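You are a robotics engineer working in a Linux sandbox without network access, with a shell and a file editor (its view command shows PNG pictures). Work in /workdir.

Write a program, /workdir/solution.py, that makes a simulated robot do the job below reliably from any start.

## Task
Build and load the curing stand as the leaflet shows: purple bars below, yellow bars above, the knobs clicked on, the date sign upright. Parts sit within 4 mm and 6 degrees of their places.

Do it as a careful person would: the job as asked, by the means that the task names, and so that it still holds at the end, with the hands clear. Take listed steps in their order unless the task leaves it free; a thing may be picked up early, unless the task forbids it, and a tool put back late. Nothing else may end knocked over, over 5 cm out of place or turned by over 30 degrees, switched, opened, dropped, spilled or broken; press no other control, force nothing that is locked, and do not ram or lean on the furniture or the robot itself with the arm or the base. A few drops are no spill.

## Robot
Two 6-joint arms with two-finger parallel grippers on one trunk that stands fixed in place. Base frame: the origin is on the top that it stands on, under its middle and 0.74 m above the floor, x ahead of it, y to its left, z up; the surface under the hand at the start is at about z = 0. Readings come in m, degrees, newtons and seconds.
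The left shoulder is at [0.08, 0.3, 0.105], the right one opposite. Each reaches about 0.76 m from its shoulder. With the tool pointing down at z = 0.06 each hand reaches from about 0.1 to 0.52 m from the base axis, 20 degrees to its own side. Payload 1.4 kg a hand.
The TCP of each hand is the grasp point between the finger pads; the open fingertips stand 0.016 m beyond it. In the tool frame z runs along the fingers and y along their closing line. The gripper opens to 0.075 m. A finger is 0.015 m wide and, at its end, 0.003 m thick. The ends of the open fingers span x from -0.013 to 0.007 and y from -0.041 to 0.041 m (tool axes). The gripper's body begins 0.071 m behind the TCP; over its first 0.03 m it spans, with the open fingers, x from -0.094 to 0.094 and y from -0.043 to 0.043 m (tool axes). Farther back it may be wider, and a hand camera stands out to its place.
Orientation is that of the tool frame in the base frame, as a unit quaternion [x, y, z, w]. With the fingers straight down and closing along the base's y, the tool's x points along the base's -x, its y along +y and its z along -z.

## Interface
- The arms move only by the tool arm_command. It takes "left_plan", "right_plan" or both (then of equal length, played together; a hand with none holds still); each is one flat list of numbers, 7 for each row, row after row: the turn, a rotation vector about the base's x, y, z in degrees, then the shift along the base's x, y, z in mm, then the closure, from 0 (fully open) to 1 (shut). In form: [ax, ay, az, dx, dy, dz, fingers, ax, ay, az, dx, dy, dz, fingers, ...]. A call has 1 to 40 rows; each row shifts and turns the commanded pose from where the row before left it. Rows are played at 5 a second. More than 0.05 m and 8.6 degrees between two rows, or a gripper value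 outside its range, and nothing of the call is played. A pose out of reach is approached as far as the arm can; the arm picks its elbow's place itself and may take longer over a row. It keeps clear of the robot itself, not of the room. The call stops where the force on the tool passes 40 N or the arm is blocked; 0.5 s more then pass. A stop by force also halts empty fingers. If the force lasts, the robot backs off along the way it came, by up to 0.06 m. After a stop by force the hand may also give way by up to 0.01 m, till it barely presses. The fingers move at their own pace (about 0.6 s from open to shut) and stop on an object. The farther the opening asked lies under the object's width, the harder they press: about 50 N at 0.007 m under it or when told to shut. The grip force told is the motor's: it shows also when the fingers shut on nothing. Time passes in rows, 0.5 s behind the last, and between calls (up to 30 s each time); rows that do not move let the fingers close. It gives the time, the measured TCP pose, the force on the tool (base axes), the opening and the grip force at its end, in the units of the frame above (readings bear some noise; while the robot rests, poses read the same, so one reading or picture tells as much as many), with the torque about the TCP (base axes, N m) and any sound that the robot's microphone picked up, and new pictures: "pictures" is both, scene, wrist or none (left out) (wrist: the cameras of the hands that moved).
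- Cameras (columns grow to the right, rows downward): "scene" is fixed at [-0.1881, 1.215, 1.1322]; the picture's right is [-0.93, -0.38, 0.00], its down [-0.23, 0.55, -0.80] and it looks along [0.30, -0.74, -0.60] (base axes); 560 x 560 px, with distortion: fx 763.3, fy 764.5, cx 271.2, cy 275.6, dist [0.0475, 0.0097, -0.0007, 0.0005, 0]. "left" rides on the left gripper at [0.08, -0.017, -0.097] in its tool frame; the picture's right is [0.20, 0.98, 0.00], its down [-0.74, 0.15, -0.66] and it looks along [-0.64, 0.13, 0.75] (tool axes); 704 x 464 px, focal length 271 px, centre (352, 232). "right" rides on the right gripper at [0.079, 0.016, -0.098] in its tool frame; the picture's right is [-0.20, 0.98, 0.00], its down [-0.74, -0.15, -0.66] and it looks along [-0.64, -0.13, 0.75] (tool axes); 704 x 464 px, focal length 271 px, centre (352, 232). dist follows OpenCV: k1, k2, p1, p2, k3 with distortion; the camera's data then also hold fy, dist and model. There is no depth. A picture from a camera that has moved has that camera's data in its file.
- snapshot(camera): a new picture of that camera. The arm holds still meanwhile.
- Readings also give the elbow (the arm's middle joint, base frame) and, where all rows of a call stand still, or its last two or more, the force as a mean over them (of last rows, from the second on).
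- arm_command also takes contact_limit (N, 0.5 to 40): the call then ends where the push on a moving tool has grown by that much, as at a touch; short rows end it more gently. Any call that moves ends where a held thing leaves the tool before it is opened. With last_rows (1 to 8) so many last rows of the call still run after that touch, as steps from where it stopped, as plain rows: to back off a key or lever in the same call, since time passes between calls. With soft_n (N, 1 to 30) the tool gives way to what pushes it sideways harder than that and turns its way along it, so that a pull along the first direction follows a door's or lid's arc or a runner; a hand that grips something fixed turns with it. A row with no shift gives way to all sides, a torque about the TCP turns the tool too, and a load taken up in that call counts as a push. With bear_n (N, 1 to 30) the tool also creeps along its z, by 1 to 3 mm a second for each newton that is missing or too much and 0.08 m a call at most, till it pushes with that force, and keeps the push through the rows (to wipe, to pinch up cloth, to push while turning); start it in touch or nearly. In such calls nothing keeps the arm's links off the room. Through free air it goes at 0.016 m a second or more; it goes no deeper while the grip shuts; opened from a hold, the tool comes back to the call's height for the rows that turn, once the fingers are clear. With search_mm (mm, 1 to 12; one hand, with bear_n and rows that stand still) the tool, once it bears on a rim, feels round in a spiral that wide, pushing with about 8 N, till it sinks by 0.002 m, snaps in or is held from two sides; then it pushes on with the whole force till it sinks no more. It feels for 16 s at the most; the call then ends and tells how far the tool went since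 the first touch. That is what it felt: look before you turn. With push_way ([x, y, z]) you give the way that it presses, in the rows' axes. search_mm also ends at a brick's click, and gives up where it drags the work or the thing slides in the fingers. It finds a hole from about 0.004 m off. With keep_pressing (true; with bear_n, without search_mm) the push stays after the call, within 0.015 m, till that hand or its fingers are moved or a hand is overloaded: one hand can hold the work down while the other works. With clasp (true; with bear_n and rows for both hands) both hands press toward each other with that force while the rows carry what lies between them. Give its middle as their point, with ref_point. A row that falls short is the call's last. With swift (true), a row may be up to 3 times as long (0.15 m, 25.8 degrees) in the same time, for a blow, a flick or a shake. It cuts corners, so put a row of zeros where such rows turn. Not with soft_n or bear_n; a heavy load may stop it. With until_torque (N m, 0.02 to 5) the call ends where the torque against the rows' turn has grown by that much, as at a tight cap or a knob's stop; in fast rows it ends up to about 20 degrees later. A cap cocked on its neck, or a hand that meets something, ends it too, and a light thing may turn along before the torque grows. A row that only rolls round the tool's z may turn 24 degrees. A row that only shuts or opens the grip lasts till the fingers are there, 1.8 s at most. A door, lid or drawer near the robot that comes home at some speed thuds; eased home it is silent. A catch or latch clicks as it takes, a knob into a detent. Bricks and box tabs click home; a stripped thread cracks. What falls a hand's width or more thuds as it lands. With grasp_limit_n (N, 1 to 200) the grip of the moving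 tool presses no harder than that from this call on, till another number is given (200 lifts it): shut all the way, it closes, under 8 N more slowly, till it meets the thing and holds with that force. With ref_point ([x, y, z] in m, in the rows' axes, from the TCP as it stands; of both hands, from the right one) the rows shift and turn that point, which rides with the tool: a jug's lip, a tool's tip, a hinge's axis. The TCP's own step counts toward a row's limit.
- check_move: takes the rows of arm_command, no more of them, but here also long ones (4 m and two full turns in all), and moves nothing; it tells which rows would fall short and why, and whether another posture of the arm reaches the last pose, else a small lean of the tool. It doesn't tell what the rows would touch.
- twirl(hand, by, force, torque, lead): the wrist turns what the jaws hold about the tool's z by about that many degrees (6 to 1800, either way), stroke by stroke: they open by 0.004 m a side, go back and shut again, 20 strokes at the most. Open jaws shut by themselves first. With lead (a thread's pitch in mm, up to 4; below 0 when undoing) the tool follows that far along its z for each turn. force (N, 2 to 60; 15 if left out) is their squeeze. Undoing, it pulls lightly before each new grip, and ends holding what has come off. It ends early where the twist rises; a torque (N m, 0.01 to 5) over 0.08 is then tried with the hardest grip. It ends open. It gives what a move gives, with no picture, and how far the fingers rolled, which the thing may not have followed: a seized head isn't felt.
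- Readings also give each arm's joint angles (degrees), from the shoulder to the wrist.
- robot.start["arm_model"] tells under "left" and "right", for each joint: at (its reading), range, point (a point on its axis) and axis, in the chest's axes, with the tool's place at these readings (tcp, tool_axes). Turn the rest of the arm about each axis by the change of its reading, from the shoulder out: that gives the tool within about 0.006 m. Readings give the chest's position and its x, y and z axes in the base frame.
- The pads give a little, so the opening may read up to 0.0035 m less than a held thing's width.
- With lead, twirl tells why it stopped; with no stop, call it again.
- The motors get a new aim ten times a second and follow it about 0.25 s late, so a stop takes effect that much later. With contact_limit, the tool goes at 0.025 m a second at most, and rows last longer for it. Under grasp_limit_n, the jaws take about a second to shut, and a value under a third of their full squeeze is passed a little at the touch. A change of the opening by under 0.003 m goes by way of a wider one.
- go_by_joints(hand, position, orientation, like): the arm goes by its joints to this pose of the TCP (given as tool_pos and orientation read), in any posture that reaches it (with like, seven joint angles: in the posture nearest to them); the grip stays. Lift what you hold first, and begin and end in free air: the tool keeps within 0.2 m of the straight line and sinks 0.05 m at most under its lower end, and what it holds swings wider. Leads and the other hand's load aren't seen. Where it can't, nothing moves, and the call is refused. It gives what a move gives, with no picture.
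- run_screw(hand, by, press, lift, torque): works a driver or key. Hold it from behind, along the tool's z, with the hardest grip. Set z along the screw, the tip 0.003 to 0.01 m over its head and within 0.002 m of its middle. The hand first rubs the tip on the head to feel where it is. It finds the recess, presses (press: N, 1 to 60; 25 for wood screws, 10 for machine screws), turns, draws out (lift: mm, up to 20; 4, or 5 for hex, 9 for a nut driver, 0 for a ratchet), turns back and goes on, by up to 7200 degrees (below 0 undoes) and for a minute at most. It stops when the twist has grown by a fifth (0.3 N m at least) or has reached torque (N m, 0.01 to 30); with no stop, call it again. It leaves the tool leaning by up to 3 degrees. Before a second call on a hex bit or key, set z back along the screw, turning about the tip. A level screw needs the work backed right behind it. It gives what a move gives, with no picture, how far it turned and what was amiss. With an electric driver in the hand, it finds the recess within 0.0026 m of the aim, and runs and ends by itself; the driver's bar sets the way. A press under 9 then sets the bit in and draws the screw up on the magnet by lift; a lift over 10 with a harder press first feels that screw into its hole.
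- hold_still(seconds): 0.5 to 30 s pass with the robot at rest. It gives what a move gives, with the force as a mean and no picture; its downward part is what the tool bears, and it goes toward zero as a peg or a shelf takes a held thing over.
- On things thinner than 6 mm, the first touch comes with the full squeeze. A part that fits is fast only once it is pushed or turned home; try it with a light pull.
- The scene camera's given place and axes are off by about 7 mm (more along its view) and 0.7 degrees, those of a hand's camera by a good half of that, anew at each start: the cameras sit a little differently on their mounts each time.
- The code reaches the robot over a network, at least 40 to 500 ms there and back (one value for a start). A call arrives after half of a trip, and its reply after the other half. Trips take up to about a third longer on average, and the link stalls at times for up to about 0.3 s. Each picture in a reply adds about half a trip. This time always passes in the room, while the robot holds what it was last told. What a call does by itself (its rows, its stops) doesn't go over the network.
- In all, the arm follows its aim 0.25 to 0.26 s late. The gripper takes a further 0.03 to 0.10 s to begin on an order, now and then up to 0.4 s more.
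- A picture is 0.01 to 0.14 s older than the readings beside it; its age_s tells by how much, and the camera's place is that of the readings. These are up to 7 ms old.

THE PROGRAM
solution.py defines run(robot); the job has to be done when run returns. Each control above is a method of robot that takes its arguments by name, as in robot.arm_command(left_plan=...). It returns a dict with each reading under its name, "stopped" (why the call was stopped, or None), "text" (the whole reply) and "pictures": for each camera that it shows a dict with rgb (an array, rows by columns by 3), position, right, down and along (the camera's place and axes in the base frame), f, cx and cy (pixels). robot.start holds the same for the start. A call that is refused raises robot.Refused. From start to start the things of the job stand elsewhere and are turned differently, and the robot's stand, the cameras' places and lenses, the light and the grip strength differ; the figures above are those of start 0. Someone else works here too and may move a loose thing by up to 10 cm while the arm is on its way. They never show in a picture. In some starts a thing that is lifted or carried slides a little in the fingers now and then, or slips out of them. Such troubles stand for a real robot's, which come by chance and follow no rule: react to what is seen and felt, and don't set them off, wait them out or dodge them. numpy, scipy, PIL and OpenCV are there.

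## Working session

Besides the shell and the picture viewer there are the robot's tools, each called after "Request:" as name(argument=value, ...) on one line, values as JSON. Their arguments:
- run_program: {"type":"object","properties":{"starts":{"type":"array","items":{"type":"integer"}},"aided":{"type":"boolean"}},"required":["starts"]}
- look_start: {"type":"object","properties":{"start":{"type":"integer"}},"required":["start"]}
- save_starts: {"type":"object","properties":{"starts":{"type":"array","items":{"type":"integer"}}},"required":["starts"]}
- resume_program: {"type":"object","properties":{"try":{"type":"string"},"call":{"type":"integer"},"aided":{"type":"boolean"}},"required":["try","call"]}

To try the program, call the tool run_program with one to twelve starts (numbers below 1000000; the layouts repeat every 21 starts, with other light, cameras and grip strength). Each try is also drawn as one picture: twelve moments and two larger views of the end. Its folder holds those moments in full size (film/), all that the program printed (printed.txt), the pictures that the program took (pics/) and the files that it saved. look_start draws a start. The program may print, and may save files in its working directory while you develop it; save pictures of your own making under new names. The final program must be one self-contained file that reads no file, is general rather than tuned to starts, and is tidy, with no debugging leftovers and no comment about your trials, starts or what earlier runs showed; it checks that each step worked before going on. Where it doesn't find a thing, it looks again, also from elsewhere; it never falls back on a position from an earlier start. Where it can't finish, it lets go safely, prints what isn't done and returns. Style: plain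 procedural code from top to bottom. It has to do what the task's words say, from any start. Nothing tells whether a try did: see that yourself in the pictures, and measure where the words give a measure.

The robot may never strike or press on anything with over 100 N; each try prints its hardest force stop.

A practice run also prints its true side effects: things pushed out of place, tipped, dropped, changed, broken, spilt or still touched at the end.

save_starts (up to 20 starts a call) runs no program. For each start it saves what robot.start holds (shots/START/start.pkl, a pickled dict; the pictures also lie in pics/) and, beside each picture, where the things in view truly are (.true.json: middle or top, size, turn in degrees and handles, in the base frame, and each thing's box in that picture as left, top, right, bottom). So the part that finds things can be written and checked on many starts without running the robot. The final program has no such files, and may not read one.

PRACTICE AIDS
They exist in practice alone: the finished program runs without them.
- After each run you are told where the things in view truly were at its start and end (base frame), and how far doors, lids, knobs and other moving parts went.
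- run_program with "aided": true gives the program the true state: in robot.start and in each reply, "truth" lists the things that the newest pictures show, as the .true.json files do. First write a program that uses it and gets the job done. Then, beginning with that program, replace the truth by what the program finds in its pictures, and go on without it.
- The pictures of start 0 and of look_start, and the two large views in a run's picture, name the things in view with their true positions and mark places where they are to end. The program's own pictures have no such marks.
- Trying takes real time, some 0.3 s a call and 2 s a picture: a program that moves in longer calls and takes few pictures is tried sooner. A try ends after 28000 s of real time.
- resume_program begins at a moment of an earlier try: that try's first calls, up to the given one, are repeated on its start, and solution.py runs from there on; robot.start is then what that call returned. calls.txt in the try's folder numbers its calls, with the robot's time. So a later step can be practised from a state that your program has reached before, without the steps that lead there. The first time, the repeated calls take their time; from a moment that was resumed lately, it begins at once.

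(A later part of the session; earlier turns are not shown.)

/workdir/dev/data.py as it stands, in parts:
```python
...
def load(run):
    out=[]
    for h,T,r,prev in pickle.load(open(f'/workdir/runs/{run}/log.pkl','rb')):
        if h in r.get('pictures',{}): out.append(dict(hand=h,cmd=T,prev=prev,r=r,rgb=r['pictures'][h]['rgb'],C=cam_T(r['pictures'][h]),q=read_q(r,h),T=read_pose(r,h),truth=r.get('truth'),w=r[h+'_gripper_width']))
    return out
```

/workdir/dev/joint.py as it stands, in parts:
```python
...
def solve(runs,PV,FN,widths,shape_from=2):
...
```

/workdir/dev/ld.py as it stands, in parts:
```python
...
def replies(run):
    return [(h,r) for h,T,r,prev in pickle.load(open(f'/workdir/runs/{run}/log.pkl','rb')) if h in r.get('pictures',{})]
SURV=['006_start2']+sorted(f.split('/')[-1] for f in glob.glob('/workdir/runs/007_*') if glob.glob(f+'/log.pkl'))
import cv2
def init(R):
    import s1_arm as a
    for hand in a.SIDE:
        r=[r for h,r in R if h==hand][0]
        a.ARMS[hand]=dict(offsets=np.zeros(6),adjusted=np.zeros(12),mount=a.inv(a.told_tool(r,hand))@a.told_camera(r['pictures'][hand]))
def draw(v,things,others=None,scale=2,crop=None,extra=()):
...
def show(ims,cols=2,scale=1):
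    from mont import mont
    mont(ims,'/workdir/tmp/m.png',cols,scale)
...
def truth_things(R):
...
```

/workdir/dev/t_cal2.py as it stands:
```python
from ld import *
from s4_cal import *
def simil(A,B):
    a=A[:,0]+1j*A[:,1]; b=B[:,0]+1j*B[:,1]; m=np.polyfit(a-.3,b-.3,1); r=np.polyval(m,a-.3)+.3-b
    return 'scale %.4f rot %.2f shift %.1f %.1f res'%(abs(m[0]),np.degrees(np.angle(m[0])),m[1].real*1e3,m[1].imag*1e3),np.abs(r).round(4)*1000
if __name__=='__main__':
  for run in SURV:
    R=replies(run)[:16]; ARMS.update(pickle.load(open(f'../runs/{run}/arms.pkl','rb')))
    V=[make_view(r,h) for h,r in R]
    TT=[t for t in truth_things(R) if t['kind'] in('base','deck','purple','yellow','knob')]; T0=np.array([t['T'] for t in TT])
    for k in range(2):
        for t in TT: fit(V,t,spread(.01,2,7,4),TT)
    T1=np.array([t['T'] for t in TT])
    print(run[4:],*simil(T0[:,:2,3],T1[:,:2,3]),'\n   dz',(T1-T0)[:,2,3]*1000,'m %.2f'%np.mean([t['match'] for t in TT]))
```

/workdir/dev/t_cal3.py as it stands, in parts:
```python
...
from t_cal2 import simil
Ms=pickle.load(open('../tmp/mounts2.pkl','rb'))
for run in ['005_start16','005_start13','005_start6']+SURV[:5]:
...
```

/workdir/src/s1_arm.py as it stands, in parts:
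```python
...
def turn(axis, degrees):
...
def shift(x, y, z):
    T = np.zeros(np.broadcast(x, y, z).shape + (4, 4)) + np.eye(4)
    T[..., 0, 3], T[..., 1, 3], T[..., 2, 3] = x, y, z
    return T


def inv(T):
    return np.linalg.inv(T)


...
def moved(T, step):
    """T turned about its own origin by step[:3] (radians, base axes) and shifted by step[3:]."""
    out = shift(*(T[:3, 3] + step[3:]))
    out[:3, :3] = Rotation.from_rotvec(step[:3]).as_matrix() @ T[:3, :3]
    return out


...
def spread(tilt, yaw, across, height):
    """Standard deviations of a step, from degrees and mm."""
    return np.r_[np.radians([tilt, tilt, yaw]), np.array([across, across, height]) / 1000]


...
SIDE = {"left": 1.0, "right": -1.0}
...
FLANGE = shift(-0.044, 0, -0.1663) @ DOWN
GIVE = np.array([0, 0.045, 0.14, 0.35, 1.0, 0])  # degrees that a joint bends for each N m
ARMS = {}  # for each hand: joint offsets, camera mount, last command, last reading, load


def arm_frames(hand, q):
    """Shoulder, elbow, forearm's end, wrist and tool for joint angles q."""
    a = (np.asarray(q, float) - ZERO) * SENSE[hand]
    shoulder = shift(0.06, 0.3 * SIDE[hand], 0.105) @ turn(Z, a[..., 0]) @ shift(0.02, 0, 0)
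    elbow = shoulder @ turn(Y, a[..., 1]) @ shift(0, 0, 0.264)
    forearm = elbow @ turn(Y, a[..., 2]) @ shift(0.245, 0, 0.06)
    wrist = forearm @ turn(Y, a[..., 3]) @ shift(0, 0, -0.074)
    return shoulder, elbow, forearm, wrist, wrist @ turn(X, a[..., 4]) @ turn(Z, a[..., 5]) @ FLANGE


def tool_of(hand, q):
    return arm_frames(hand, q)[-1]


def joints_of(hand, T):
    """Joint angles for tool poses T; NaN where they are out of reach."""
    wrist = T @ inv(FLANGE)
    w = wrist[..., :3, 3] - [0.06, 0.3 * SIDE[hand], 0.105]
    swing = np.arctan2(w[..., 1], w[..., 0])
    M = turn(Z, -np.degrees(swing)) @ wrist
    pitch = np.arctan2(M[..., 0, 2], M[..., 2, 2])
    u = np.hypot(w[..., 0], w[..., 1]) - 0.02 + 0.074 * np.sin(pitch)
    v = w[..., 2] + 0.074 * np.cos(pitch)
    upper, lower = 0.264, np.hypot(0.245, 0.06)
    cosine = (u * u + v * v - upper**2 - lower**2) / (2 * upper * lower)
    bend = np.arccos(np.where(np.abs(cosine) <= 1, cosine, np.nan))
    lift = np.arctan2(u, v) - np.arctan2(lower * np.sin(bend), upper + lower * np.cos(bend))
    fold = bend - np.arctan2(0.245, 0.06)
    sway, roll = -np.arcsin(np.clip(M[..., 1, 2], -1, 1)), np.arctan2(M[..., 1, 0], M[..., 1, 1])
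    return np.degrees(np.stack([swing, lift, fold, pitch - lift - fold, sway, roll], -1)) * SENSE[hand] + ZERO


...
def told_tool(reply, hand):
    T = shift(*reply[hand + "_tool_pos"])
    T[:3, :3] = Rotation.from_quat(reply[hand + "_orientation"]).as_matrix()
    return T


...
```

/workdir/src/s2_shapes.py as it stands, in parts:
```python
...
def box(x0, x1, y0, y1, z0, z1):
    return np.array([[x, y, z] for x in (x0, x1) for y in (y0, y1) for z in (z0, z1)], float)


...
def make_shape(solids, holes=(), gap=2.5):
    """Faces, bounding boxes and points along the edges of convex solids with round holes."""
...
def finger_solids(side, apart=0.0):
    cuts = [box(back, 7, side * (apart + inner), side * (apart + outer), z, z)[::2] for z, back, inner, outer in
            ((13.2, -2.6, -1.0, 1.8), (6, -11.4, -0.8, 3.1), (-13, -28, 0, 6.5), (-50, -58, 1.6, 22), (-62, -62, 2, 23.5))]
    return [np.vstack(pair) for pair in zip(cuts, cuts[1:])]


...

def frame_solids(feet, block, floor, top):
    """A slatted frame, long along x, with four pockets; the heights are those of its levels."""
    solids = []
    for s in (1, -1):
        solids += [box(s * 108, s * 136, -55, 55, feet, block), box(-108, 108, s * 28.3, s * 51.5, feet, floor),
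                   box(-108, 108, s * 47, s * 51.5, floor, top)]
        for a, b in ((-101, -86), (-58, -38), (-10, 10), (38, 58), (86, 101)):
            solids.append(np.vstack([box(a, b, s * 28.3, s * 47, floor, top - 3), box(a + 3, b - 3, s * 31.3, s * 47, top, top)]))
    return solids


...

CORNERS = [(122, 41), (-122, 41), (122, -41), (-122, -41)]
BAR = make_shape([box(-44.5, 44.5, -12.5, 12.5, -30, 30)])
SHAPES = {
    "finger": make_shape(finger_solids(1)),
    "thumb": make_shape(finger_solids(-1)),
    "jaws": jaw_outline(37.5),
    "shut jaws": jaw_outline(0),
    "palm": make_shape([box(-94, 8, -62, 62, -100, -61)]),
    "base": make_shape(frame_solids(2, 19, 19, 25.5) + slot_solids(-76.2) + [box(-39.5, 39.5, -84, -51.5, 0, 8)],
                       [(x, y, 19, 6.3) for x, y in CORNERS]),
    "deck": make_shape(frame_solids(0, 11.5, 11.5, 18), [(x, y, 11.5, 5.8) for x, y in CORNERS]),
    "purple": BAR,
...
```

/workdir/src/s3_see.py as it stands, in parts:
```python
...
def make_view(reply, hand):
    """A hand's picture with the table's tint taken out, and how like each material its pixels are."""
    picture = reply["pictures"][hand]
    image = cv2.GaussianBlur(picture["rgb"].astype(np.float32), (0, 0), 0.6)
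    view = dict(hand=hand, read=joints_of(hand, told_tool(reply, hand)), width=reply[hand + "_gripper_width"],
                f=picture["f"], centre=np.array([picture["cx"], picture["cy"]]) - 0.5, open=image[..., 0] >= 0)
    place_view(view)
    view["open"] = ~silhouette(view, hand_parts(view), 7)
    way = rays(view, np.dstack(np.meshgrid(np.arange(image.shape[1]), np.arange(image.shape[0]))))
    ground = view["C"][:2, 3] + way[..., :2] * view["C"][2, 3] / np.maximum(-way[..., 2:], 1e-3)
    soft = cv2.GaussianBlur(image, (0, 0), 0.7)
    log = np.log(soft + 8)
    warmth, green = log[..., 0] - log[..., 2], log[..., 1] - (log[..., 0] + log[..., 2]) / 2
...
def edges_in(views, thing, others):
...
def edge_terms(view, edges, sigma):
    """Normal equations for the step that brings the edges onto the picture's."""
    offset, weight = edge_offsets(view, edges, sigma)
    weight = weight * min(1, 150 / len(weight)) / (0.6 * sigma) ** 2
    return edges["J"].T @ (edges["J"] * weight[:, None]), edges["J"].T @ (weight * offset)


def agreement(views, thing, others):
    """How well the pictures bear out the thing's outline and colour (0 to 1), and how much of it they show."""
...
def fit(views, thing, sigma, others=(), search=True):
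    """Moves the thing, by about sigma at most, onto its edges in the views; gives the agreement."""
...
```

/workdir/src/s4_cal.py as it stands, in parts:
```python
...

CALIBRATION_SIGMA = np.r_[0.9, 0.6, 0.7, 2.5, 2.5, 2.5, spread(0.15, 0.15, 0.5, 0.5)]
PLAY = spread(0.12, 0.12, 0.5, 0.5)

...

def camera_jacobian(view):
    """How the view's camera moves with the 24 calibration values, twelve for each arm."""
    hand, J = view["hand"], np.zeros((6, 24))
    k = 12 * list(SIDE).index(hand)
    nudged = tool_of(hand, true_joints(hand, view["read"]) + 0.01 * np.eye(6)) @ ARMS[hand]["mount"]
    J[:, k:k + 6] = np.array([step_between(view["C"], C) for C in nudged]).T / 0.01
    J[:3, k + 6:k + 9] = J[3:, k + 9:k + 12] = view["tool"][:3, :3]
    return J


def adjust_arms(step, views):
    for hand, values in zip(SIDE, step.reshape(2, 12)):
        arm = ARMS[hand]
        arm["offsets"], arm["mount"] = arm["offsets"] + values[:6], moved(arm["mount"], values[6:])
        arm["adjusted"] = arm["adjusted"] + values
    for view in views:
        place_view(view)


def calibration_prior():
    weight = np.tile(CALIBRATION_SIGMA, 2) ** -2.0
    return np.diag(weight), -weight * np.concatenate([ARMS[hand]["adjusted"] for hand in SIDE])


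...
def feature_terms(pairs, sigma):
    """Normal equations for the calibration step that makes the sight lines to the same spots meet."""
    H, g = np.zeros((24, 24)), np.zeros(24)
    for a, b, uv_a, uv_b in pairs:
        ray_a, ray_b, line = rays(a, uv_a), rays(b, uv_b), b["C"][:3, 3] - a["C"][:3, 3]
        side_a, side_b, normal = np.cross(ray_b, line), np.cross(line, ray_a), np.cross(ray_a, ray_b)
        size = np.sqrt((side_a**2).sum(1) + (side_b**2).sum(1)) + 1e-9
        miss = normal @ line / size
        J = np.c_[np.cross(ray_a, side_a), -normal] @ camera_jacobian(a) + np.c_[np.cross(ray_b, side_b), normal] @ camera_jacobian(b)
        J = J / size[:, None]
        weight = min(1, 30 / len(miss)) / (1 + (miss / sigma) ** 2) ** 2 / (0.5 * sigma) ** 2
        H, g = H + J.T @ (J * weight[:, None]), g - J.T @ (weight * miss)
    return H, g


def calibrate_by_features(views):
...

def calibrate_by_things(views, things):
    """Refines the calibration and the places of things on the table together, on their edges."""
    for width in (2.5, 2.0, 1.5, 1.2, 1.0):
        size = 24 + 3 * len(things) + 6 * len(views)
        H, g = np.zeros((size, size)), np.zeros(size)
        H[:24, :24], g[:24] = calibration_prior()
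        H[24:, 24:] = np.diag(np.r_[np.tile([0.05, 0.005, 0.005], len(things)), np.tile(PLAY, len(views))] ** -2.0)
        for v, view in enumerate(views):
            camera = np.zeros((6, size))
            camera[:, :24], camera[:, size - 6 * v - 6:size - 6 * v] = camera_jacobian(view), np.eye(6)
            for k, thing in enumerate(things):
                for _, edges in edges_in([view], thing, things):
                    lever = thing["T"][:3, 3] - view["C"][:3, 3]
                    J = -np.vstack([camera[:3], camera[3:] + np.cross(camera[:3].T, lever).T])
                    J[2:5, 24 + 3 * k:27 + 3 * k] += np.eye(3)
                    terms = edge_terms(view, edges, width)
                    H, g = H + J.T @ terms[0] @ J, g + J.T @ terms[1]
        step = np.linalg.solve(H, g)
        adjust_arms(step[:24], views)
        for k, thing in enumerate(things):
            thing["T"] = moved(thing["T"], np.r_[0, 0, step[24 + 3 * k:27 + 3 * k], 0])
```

View /workdir/tmp/m.png

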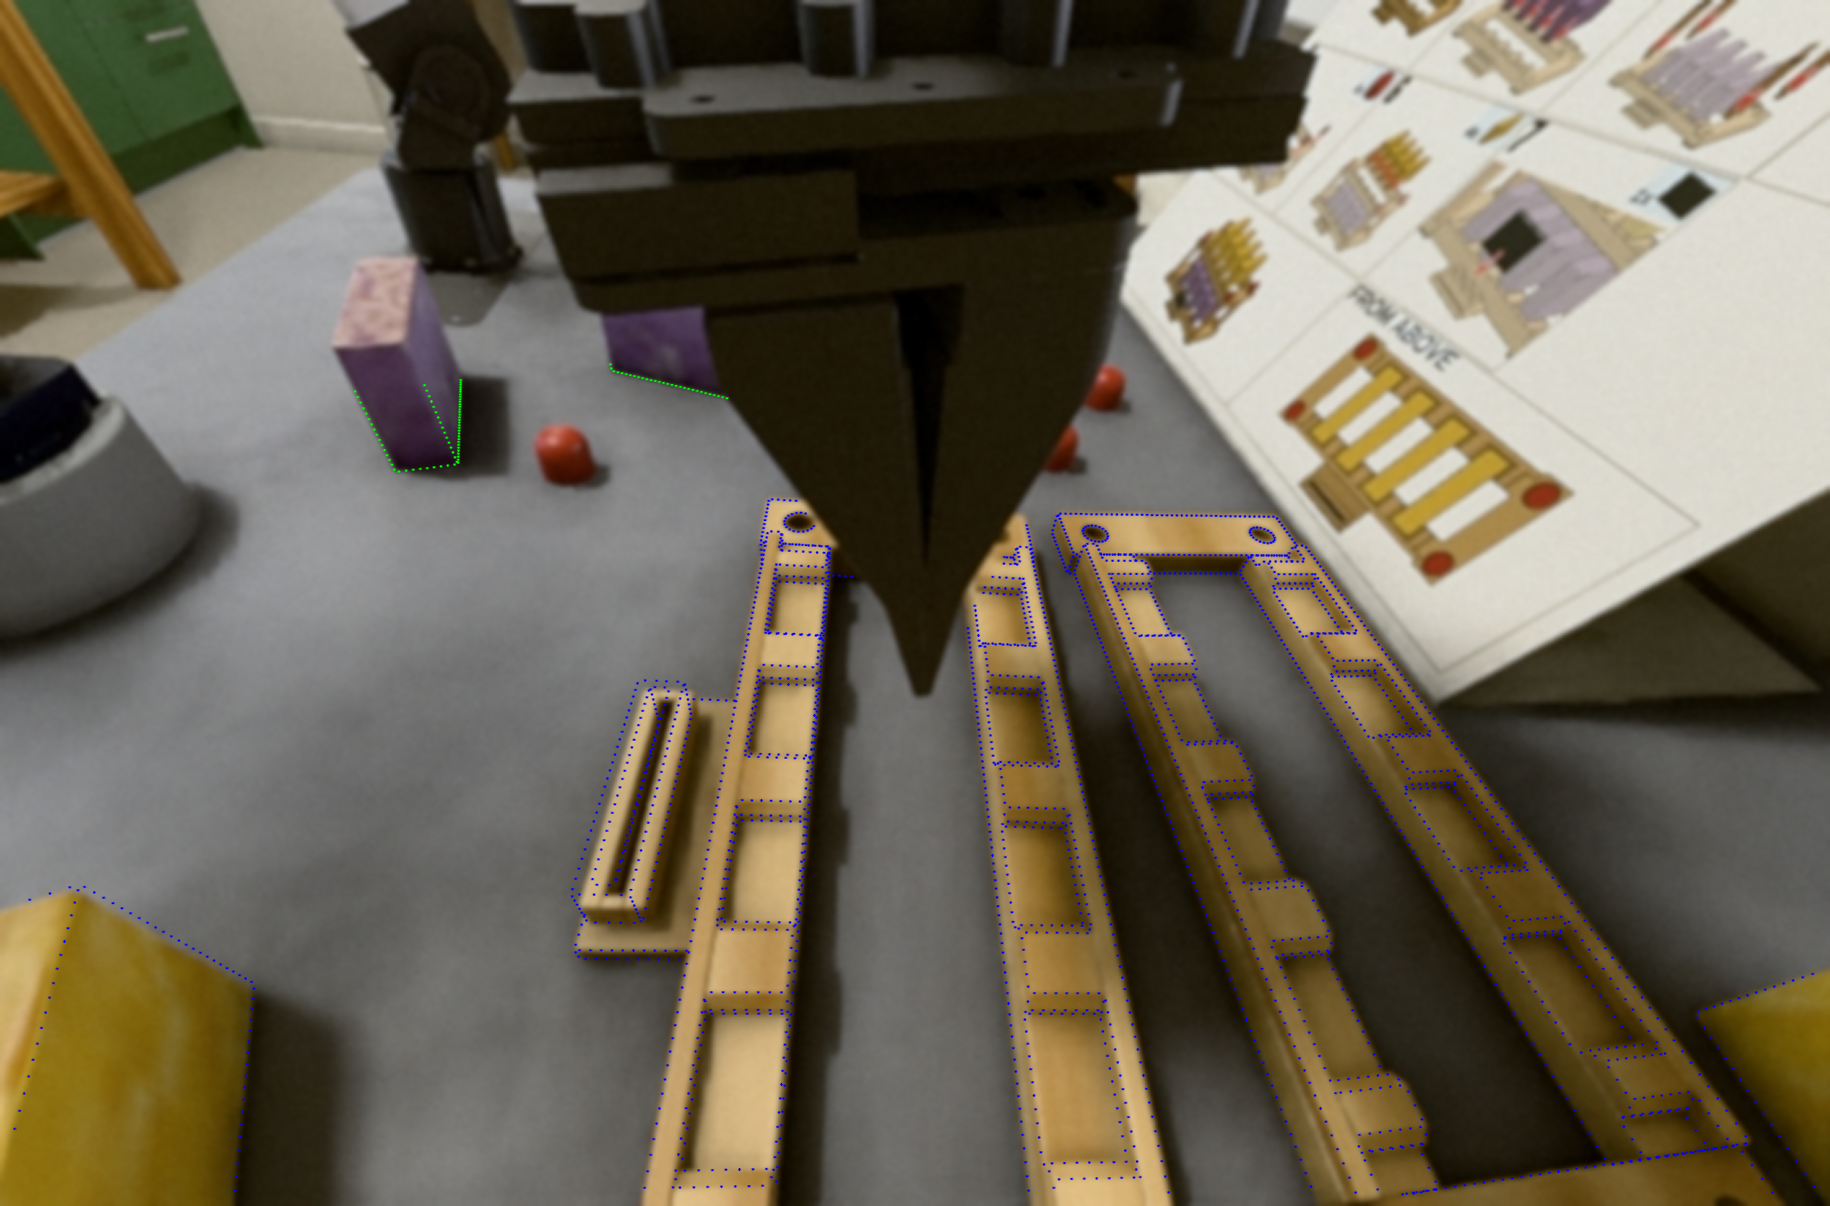

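```bash
cd /workdir/src && python - <<'E'
s=open('s1_arm.py').read()
s=s.replace('''ARMS = {}  # for each hand: joint offsets, camera mount, last command, last reading, load
''','''ARMS = {}  # for each hand: joint offsets, camera mount, last command, last reading, load
TRUNK = shift(0, 0, 0.001) @ turn(Y, -1.0)  # how the robot stands on the table; the calibration refines it
''')
s=s.replace('def arm_frames(hand, q):','def arm_frames(hand, q, trunk=TRUNK):').replace('shoulder = shift(0.06,','shoulder = trunk @ shift(0.06,')
s=s.replace('''def tool_of(hand, q):
    return arm_frames(hand, q)[-1]''','''def tool_of(hand, q, trunk=TRUNK):
    return arm_frames(hand, q, trunk)[-1]''').replace('def joints_of(hand, T):','def joints_of(hand, T, trunk=TRUNK):').replace('wrist = T @ inv(FLANGE)','wrist = inv(trunk) @ T @ inv(FLANGE)')
s=s.replace("GIVE = np.array([0, 0.045, 0.14, 0.35, 1.0, 0])","GIVE = np.array([0, 0.045, 0.12, 0.35, 1.0, 0])")
s+='''

def told_joints(reply, hand):
    return joints_of(hand, told_tool(reply, hand), np.eye(4))
'''
open('s1_arm.py','w').write(s)
s=open('s3_see.py').read()
s=s.replace('read=joints_of(hand, told_tool(reply, hand))','read=told_joints(reply, hand)')
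open('s3_see.py','w').write(s)
s=open('s2_shapes.py').read()
a=s.index('def frame_solids'); b=s.index('CORNERS =')
s=s[:a]+'''def frame_solids(feet, floor):
    """A slatted frame, long along x, with four pockets whose floor lies at that height."""
    solids, top = [], floor + 6
    for s in (1, -1):
        solids += [box(s * 108, s * 136, -55, 55, feet, floor), box(-108, 108, s * 28, s * 52, feet, floor),
                   box(-108, 108, s * 46.6, s * 52, floor, top)]
        for a, b in ((-100, -86.2), (-57.8, -38.2), (-9.8, 9.8), (38.2, 57.8), (86.2, 100)):
            solids.append(np.vstack([box(a, b, s * 28, s * 46.6, floor, top - 3), box(a + 3, b - 3, s * 28, s * 46.6, top, top)]))
    return solids


def slot_solids(y):
    """The walls of a slot for the sign, with its middle at y."""
    return [box(-33.5, 33.5, y - 7, y - 3, 7.5, 26), box(-33.5, 33.5, y + 3, y + 7, 7.5, 26),
            box(-33.5, -31, y - 3, y + 3, 7.5, 26), box(31, 33.5, y - 3, y + 3, 7.5, 26)]


'''+s[b:]
s=s.replace('BAR = make_shape([box(-44.5, 44.5, -12.5, 12.5, -30, 30)])','BAR = make_shape([box(-44.1, 44.1, -12.2, 12.2, -29.6, 29.6)])')
s=s.replace('frame_solids(2, 19, 19, 25.5) + slot_solids(-76.2) + [box(-39.5, 39.5, -84, -51.5, 0, 8)]','frame_solids(4.3, 20) + slot_solids(-76) + [box(-40, 40, -84, -52, 0.5, 7.5)]').replace('(x, y, 19, 6.3)','(x, y, 20, 6.2)').replace('frame_solids(0, 11.5, 11.5, 18), [(x, y, 11.5, 5.8)','frame_solids(0.5, 12), [(x, y, 12, 5.7)')
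s=s.replace('make_shape(finger_solids(1)),','make_shape(finger_solids(1) + [box(-90, 7, -33, 24, -71, -62)]),').replace('make_shape(finger_solids(-1)),','make_shape(finger_solids(-1) + [box(-90, 7, -24, 33, -71, -62)]),').replace('box(-94, 8, -62, 62, -100, -61)','box(-94, 7, -43, 43, -101, -70)')
open('s2_shapes.py','w').write(s)
s=open('s4_cal.py').read()
s=s.replace('''CALIBRATION_SIGMA = np.r_[0.9, 0.6, 0.7, 2.5, 2.5, 2.5, spread(0.15, 0.15, 0.5, 0.5)]
''','''# For each arm six joint offsets and a step of its camera, then a step of the trunk.
CALIBRATION_SIGMA = np.r_[np.tile(np.r_[1.3, 0.45, 0.55, 2.5, 2.5, 2.5, spread(0.15, 0.15, 0.5, 0.5)], 2), spread(0.25, 0.001, 0.001, 2)]
CALIBRATION = np.zeros(30)
''')
s=s.replace('the 24 calibration values, twelve for each arm','the calibration values').replace('np.zeros((6, 24))','np.zeros((6, 30))')
s=s.replace('''view["tool"][:3, :3]
    return J''','''view["tool"][:3, :3]
    J[:, 24:] = carried_to(view["C"][:3, 3] - TRUNK[:3, 3])
    return J''')
s=s.replace('def camera_jacobian','''def carried_to(lever):
    """What a body's step does at a point that lies so far from its origin."""
    J = np.eye(6)
    J[3:, :3] = np.cross(np.eye(3), lever).T
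    return J


def camera_jacobian''')
s=s.replace('''    for hand, values in zip(SIDE, step.reshape(2, 12)):''','''    CALIBRATION[:] += step
    TRUNK[:] = moved(TRUNK, step[24:])
    for hand, values in zip(SIDE, step[:24].reshape(2, 12)):''').replace('''        arm["adjusted"] = arm["adjusted"] + values
''','')
s=s.replace('''    weight = np.tile(CALIBRATION_SIGMA, 2) ** -2.0
    return np.diag(weight), -weight * np.concatenate([ARMS[hand]["adjusted"] for hand in SIDE])''','''    return np.diag(CALIBRATION_SIGMA**-2), -CALIBRATION / CALIBRATION_SIGMA**2''')
s=s.replace('H, g = np.zeros((24, 24)), np.zeros(24)','H, g = np.zeros((30, 30)), np.zeros(30)')
s=s[:s.index('def calibrate_by_things')]+'''def calibrate_by_things(views, things, pairs):
    """Refines the calibration and the places of things on the table together, on their edges."""
    size = 30 + 3 * len(things)
    for width in (3.5, 3.0, 2.5, 2.0, 1.5, 1.2, 1.0):
        H, g = np.diag(np.r_[np.zeros(30), np.tile([0.05, 0.005, 0.005], len(things)) ** -2.0]), np.zeros(size)
        for terms in (calibration_prior(), feature_terms(pairs, np.radians(0.8))):
            H[:30, :30], g[:30] = H[:30, :30] + terms[0], g[:30] + terms[1]
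        for view in views:
            camera = np.c_[camera_jacobian(view), np.zeros((6, size - 30)), np.eye(6)]
            A, b = np.diag(np.r_[np.zeros(size), PLAY**-2]), np.zeros(size + 6)
            for k, thing in enumerate(things):
                for _, edges in edges_in([view], thing, things):
                    J = -carried_to(thing["T"][:3, 3] - view["C"][:3, 3]) @ camera
                    J[2:5, 30 + 3 * k:33 + 3 * k] += np.eye(3)
                    terms = edge_terms(view, edges, width)
                    A, b = A + J.T @ terms[0] @ J, b + J.T @ terms[1]
            play = A[:size, size:] @ np.linalg.inv(A[size:, size:])
            H, g = H + A[:size, :size] - play @ A[size:, :size], g + b[:size] - play @ b[size:]
        step = np.linalg.solve(H, g)
        adjust_arms(step[:30], views)
        for thing, values in zip(things, step[30:].reshape(-1, 3)):
            thing["T"] = moved(thing["T"], np.r_[0, 0, values, 0])
'''
open('s4_cal.py','w').write(s)
E
cd ../dev; python - <<'E'
s=open('ld.py').read()
s=s.replace("    import s1_arm as a\n    for hand in a.SIDE:","    import s1_arm as a, s4_cal as c\n    a.TRUNK[:]=a.shift(0,0,.001)@a.turn(1,-1.0); c.CALIBRATION[:]=0\n    for hand in a.SIDE:").replace("adjusted=np.zeros(12),","")
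s+='''
def save_cal(run,extra=None):
    import s1_arm as a
    pickle.dump((dict(a.ARMS),a.TRUNK.copy(),extra),open(f'/workdir/runs/{run}/cal.pkl','wb'))
def load_cal(run):
    import s1_arm as a
    arms,T,extra=pickle.load(open(f'/workdir/runs/{run}/cal.pkl','rb')); a.ARMS.update(arms); a.TRUNK[:]=T
    return extra
'''
open('ld.py','w').write(s)
E
cat > t_cal4.py <<'E'
from ld import *
from s4_cal import *
from t_cal2 import simil
Ms=pickle.load(open('../tmp/mounts2.pkl','rb'))
for run in SURV:
    R=replies(run)[:16]; init(R)
    for h in SIDE: ARMS[h]['mount']=Ms[run,h]
    V=[make_view(r,h) for h,r in R]; P=calibrate_by_features(V)
    AL=truth_things(R); TT=[t for t in AL if t['kind'] in('base','deck','purple','yellow')]; T0=np.array([t['T'] for t in TT])
    for k in range(2):
        for t in TT: fit(V,t,spread(.01,2,7,.01),TT)
    m0=np.mean([t['match'] for t in TT]); calibrate_by_things(V,TT,P); T1=np.array([t['T'] for t in TT])
    m=np.polyfit(T0[:,0,3]+1j*T0[:,1,3],T1[:,0,3]+1j*T1[:,1,3],1); W=shift(m[1].real,m[1].imag,0)@turn(Z,np.degrees(np.angle(m[0])))
    for t in AL:
        if not any(t is u for u in TT): t['T']=W@t['T']
    save_cal(run,AL)
    print(run[4:],*[ARMS[h]['offsets'] for h in SIDE],np.degrees(CALIBRATION[24:26]),CALIBRATION[29:]*1e3,'\n   ',*simil(T0[:,:2,3],T1[:,:2,3]),'m %.2f %.2f'%(m0,np.mean([agreement(V,t,TT)[0] for t in TT])))
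E
OMP_NUM_THREADS=1 python t_cal4.py; cat > t_small.py <<'E'
from ld import *
from s4_cal import *
run='006_start2'; R=replies(run); AL=load_cal(run); ims=[]
for k,kind in((17,'post'),(18,'post'),(25,'sign'),(23,'sign'),(31,'knob'),(33,'post')):
    v=make_view(R[k][1],R[k][0]); T=[t for t in AL if t['kind']==kind]
    if kind=='post' and k==33: T=[max(T,key=lambda t:t['T'][1,3])]
    if kind=='sign': T=T+[dict(kind='holder',T=T[0]['T']@shift(0,0,-.008))]
    im=draw(v,T,scale=3,crop='auto'); f=min(600/im.shape[1],520/im.shape[0]); ims.append(cv2.resize(im,None,fx=f,fy=f))
show(ims,3)
E
python t_small.py
```

```text
start2 [ 0.21  0.32 -0.76 -1.21  0.26 -1.57] [-0.45  0.36 -0.52 -0.8   0.07  4.38] [-0.04 -0.16] [-2.62] 
    scale 0.9981 rot -0.19 shift 2.8 1.5 res [0.4 0.2 0.5 0.6 0.5 0.4 0.9 0.2 0.4 0.5] m 0.68 0.81
start21 [ 0.99  0.03 -0.9  -2.81  2.13 -2.68] [ 0.67 -0.05 -1.18 -2.25  3.01  2.77] [0.11 0.17] [-1.47] 
    scale 1.0037 rot -0.13 shift 11.3 -0.6 res [0.2 0.3 0.1 0.4 0.2 0.8 0.5 1.6 1.  0.4] m 0.69 0.72
start22 [-2.15  0.08  0.53  2.48  0.57  0.84] [ 2.21  0.26 -0.65 -2.19  0.27  2.5 ] [ 0.02 -0.1 ] [-2.05] 
    scale 0.9990 rot 2.14 shift -4.2 9.7 res [0.4 0.1 0.7 0.5 0.3 0.2 0.2 1.4 1.1 0.1] m 0.66 0.83
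start24 [-1.32  0.41 -0.29  1.36  2.28 -3.5 ] [ 1.99  0.38 -1.1  -2.97  0.02 -0.13] [0.12 0.07] [-1.3] 
    scale 1.0029 rot 1.96 shift 2.2 10.6 res [0.4 0.5 0.6 0.1 0.5 0.6 0.8 0.3 0.2 0.4] m 0.82 0.80
start25 [-3.85  0.47 -1.03  3.19 -3.56  0.27] [ 2.45  0.33 -1.69 -2.41  0.47 -3.02] [-0.02  0.07] [-3.5] 
    scale 0.9909 rot 1.92 shift -0.9 9.1 res [ 2.3  0.8  3.2  6.1  7.3 18.6  0.6  0.8  3.8  1.3] m 0.59 0.72
start26 [-0.56  0.26 -0.3   2.02 -0.3   1.49] [ 0.91  0.22 -0.92  1.28  1.53 -1.76] [0.27 0.19] [-2.72] 
    scale 1.0008 rot 0.41 shift -8.1 -0.8 res [0.3 0.9 0.4 0.7 0.4 0.2 0.8 0.3 0.8 0.9] m 0.65 0.82
start29 [-1.2   0.56 -0.82  2.96 -0.2  -2.63] [ 2.18  0.32 -1.55  0.24  2.57  0.4 ] [-0.02  0.2 ] [-0.38] 
    scale 1.0030 rot 1.20 shift -6.6 4.0 res [1.6 2.1 1.5 1.2 0.3 1.3 1.1 0.6 1.5 1.9] m 0.61 0.68
start32 [ 0.79  0.17 -1.2  -1.7   0.76  1.8 ] [-0.93 -0.14 -0.52 -0.6  -0.44 -0.73] [-0.03  0.39] [-1.18] 
    scale 1.0012 rot -0.66 shift 4.8 -2.6 res [0.4 0.4 0.2 0.4 0.4 0.3 0.2 0.5 0.5 0.4] m 0.67 0.86
```

View /workdir/tmp/m.png

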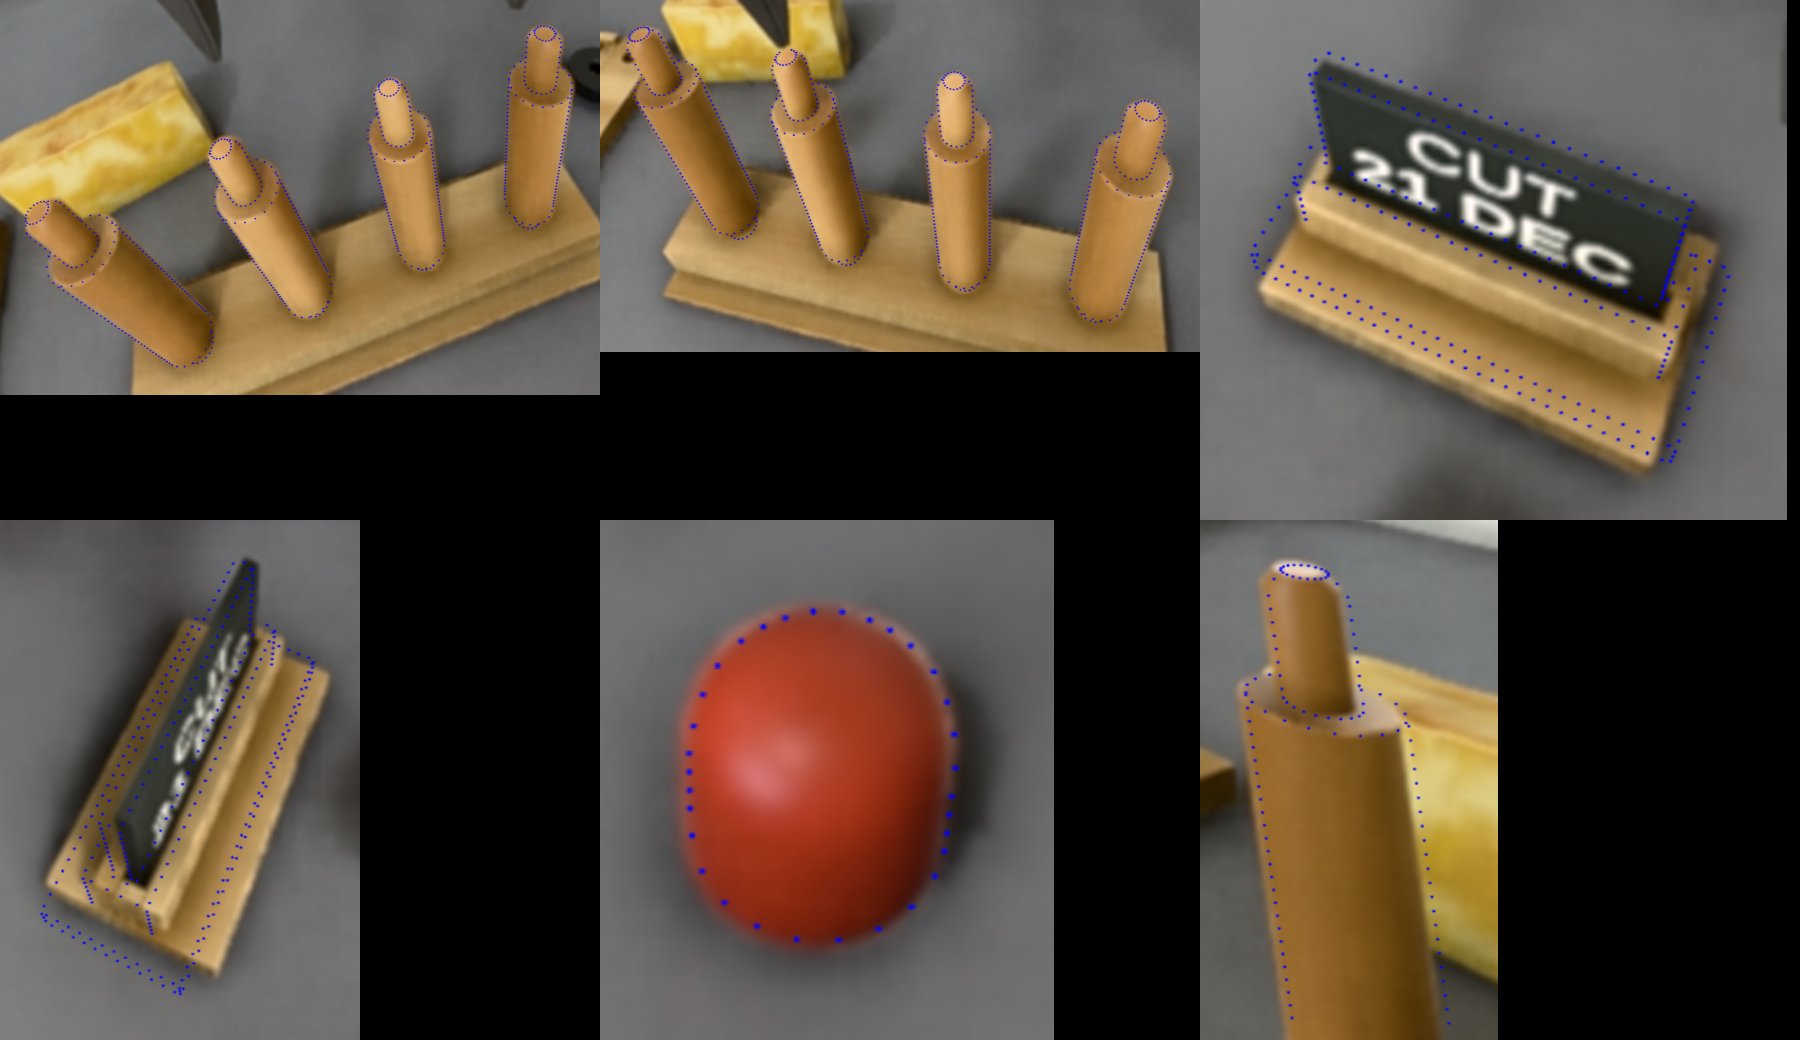

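```bash
cd /workdir/src && python - <<'E'
s=open('s1_arm.py').read()
s=s.replace('''ARMS = {}  # for each hand: joint offsets, camera mount, last command, last reading, load
TRUNK = shift(0, 0, 0.001) @ turn(Y, -1.0)  # how the robot stands on the table; the calibration refines it
''','''FOOT = {hand: shift(0.06, 0.3 * side, 0) for hand, side in SIDE.items()}
# The true foot and the joint offsets come from the calibration; mount, command and reading are added later.
ARMS = {hand: dict(foot=FOOT[hand] @ turn(Y, -1), offsets=np.zeros(6)) for hand in SIDE}
''')
s=s.replace('def arm_frames(hand, q, trunk=TRUNK):\n    """Shoulder, elbow, forearm\'s end, wrist and tool for joint angles q."""','def arm_frames(hand, q, told=False):\n    """Shoulder, elbow, forearm\'s end, wrist and tool for joint angles q: the true ones, or as the robot tells them."""')
s=s.replace('shoulder = trunk @ shift(0.06, 0.3 * SIDE[hand], 0.105) @ turn(Z, a[..., 0]) @ shift(0.02, 0, 0)','shoulder = (FOOT[hand] if told else ARMS[hand]["foot"]) @ turn(Z, a[..., 0]) @ shift(0.02, 0, 0.105)')
s=s.replace('trunk=TRUNK','told=False').replace('arm_frames(hand, q, trunk)','arm_frames(hand, q, told)').replace('inv(trunk) @ T','inv(FOOT[hand] if told else ARMS[hand]["foot"]) @ T').replace('wrist[..., :3, 3] - [0.06, 0.3 * SIDE[hand], 0.105]','wrist[..., :3, 3] - [0, 0, 0.105]').replace('told_tool(reply, hand), np.eye(4))','told_tool(reply, hand), told=True)')
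open('s1_arm.py','w').write(s)
s=open('s4_cal.py').read()
a=s.index('# For each arm'); b=s.index('PLAY =')
s=s[:a]+'''# For each arm: six joint offsets, a step of its camera and a step of its foot.
CALIBRATION_SIGMA = np.tile(np.r_[0.8, 0.45, 0.6, 2.5, 2.5, 2.5, spread(0.15, 0.15, 0.5, 0.5), spread(0.2, 0.01, 7, 2.5)], 2)
CALIBRATION = np.zeros(36)
'''+s[b:]
s=s.replace('k = 12 * list','k = 18 * list').replace('J[:, 24:] = carried_to(view["C"][:3, 3] - TRUNK[:3, 3])','J[:, k + 12:k + 18] = carried_to(view["C"][:3, 3] - ARMS[hand]["foot"][:3, 3])')
s=s.replace('    TRUNK[:] = moved(TRUNK, step[24:])\n','').replace('step[:24].reshape(2, 12)','step.reshape(2, 18)')
s=s.replace('''        arm["offsets"], arm["mount"] = arm["offsets"] + values[:6], moved(arm["mount"], values[6:])''','''        arm.update(offsets=arm["offsets"] + values[:6], mount=moved(arm["mount"], values[6:12]), foot=moved(arm["foot"], values[12:]))''')
import re
s=re.sub(r'(?<![\d.])30(?![\d.]| / len)','36',s).replace('33 + 3 * k','39 + 3 * k')
open('s4_cal.py','w').write(s)
E
cd ../dev; python - <<'E'
s=open('ld.py').read()
s=s.replace("a.TRUNK[:]=a.shift(0,0,.001)@a.turn(1,-1.0); ","").replace("dict(offsets=np.zeros(6),","dict(foot=a.FOOT[hand]@a.turn(1,-1),offsets=np.zeros(6),").replace("a.TRUNK.copy()","None").replace("; a.TRUNK[:]=T","")
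open('ld.py','w').write(s)
s=open('t_cal4.py').read()
s=s.replace("np.degrees(CALIBRATION[24:26]),CALIBRATION[29:]*1e3,'\\n   '","'\\n   ',*[np.r_[np.degrees(CALIBRATION[k:k+2]),CALIBRATION[k+3:k+6]*1e3].round(1) for k in(12,30)]")
s=s.replace("m0=np.mean([t['match'] for t in TT]); calibrate_by_things(V,TT,P);","m0=np.mean([t['match'] for t in TT]); calibrate_by_things(V,TT,P)\n    for t in TT: fit(V,t,spread(.01,2,4,.01),TT)\n    calibrate_by_things(V,TT,P);")
open('t_cal4.py','w').write(s)
E
OMP_NUM_THREADS=1 python t_cal4.py
```

```text
start2 [ 0.01  0.22 -0.95 -1.09  0.22 -1.63] [-0.18  0.57 -0.66 -0.76  0.07  4.4 ] 
    [ 0.  -0.  -1.3  0.5 -0.9] [-0.  -0.4  1.3 -1.  -0.9] scale 0.9992 rot 0.00 shift 2.9 2.1 res [0.4 0.3 0.3 0.5 0.4 0.3 0.8 0.2 0.4 0.4] m 0.73 0.85
start21 [ 0.67 -0.23 -0.7  -2.64  2.13 -2.74] [ 0.56  0.12 -0.98 -2.37  2.93  2.7 ] 
    [-0.2  0.2 -0.1 -3.6 -0.8] [0.2 0.  0.2 2.8 0.1] scale 1.0012 rot -0.00 shift 10.3 -0.0 res [0.1 0.3 0.2 0.3 0.3 0.4 0.3 0.6 0.9 0.4] m 0.72 0.81
start22 [-0.44  0.15 -0.15  3.02  0.58  0.91] [ 0.7   0.26 -0.5  -2.31  0.3   2.51] 
    [ 0.  -0.1  8.3  0.8 -2.5] [ 0.1 -0.1 -8.6 -0.4  0.7] scale 0.9996 rot 0.58 shift -4.4 3.2 res [0.2 0.1 0.5 0.3 0.2 0.1 0.1 1.1 0.8 0.3] m 0.71 0.84
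start24 [-0.22  0.63 -0.56  1.66  2.29 -3.49] [ 0.59 -0.01 -0.64 -3.15 -0.13 -0.32] 
    [-0.  -0.2  6.  -2.9 -1.2] [ 0.   0.2 -6.1  2.5  0. ] scale 0.9984 rot 0.83 shift 1.4 5.3 res [0.3 0.1 0.7 0.2 0.4 0.6 0.7 0.2 0.6 0.5] m 0.75 0.86
start25 [-1.56  0.51 -1.34  3.4  -3.61  0.24] [ 0.05  0.03 -1.04 -2.83  0.47 -3.14] 
    [ 0.1  0.  12.2 -0.9 -4.1] [  0.    0.4 -11.8   0.2   0.7] scale 0.9989 rot 0.12 shift -0.7 -2.4 res [0.4 0.3 0.8 0.7 0.2 0.3 0.6 0.3 0.9 0.5] m 0.67 0.86
start26 [-0.13  0.21 -0.69  2.48 -0.31  1.5 ] [ 0.2   0.04 -0.01  0.57  1.49 -1.81] 
    [ 0.3  0.1  2.6 -0.9 -2.2] [ 0.3  0.3 -3.7  1.9  1.3] scale 0.9999 rot -0.08 shift -9.1 -2.6 res [0.  0.1 0.5 0.3 0.3 0.2 0.7 0.6 0.6 0.8] m 0.66 0.86
start29 [ 0.09  0.45 -0.87  3.08 -0.15 -2.61] [ 0.77  0.21 -0.84 -0.31  2.53  0.35] 
    [ 0.2  0.1  7.1 -2.4 -2. ] [ 0.3  0.  -6.4  0.8 -3. ] scale 0.9993 rot -0.02 shift -6.9 -1.7 res [0.6 0.3 0.4 0.7 0.4 0.8 0.1 0.3 0.1 0.8] m 0.63 0.78
start32 [ 0.16  0.2  -1.18 -1.77  0.76  1.75] [-0.3  -0.01 -0.86 -0.31 -0.44 -0.77] 
    [-0.1  0.4 -3.3 -0.4  0.3] [ 0.   0.2  4.   0.1 -1.1] scale 1.0011 rot -0.05 shift 4.8 -0.0 res [0.3 0.4 0.2 0.4 0.6 0.4 0.2 0.4 0.5 0.4] m 0.73 0.86
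```

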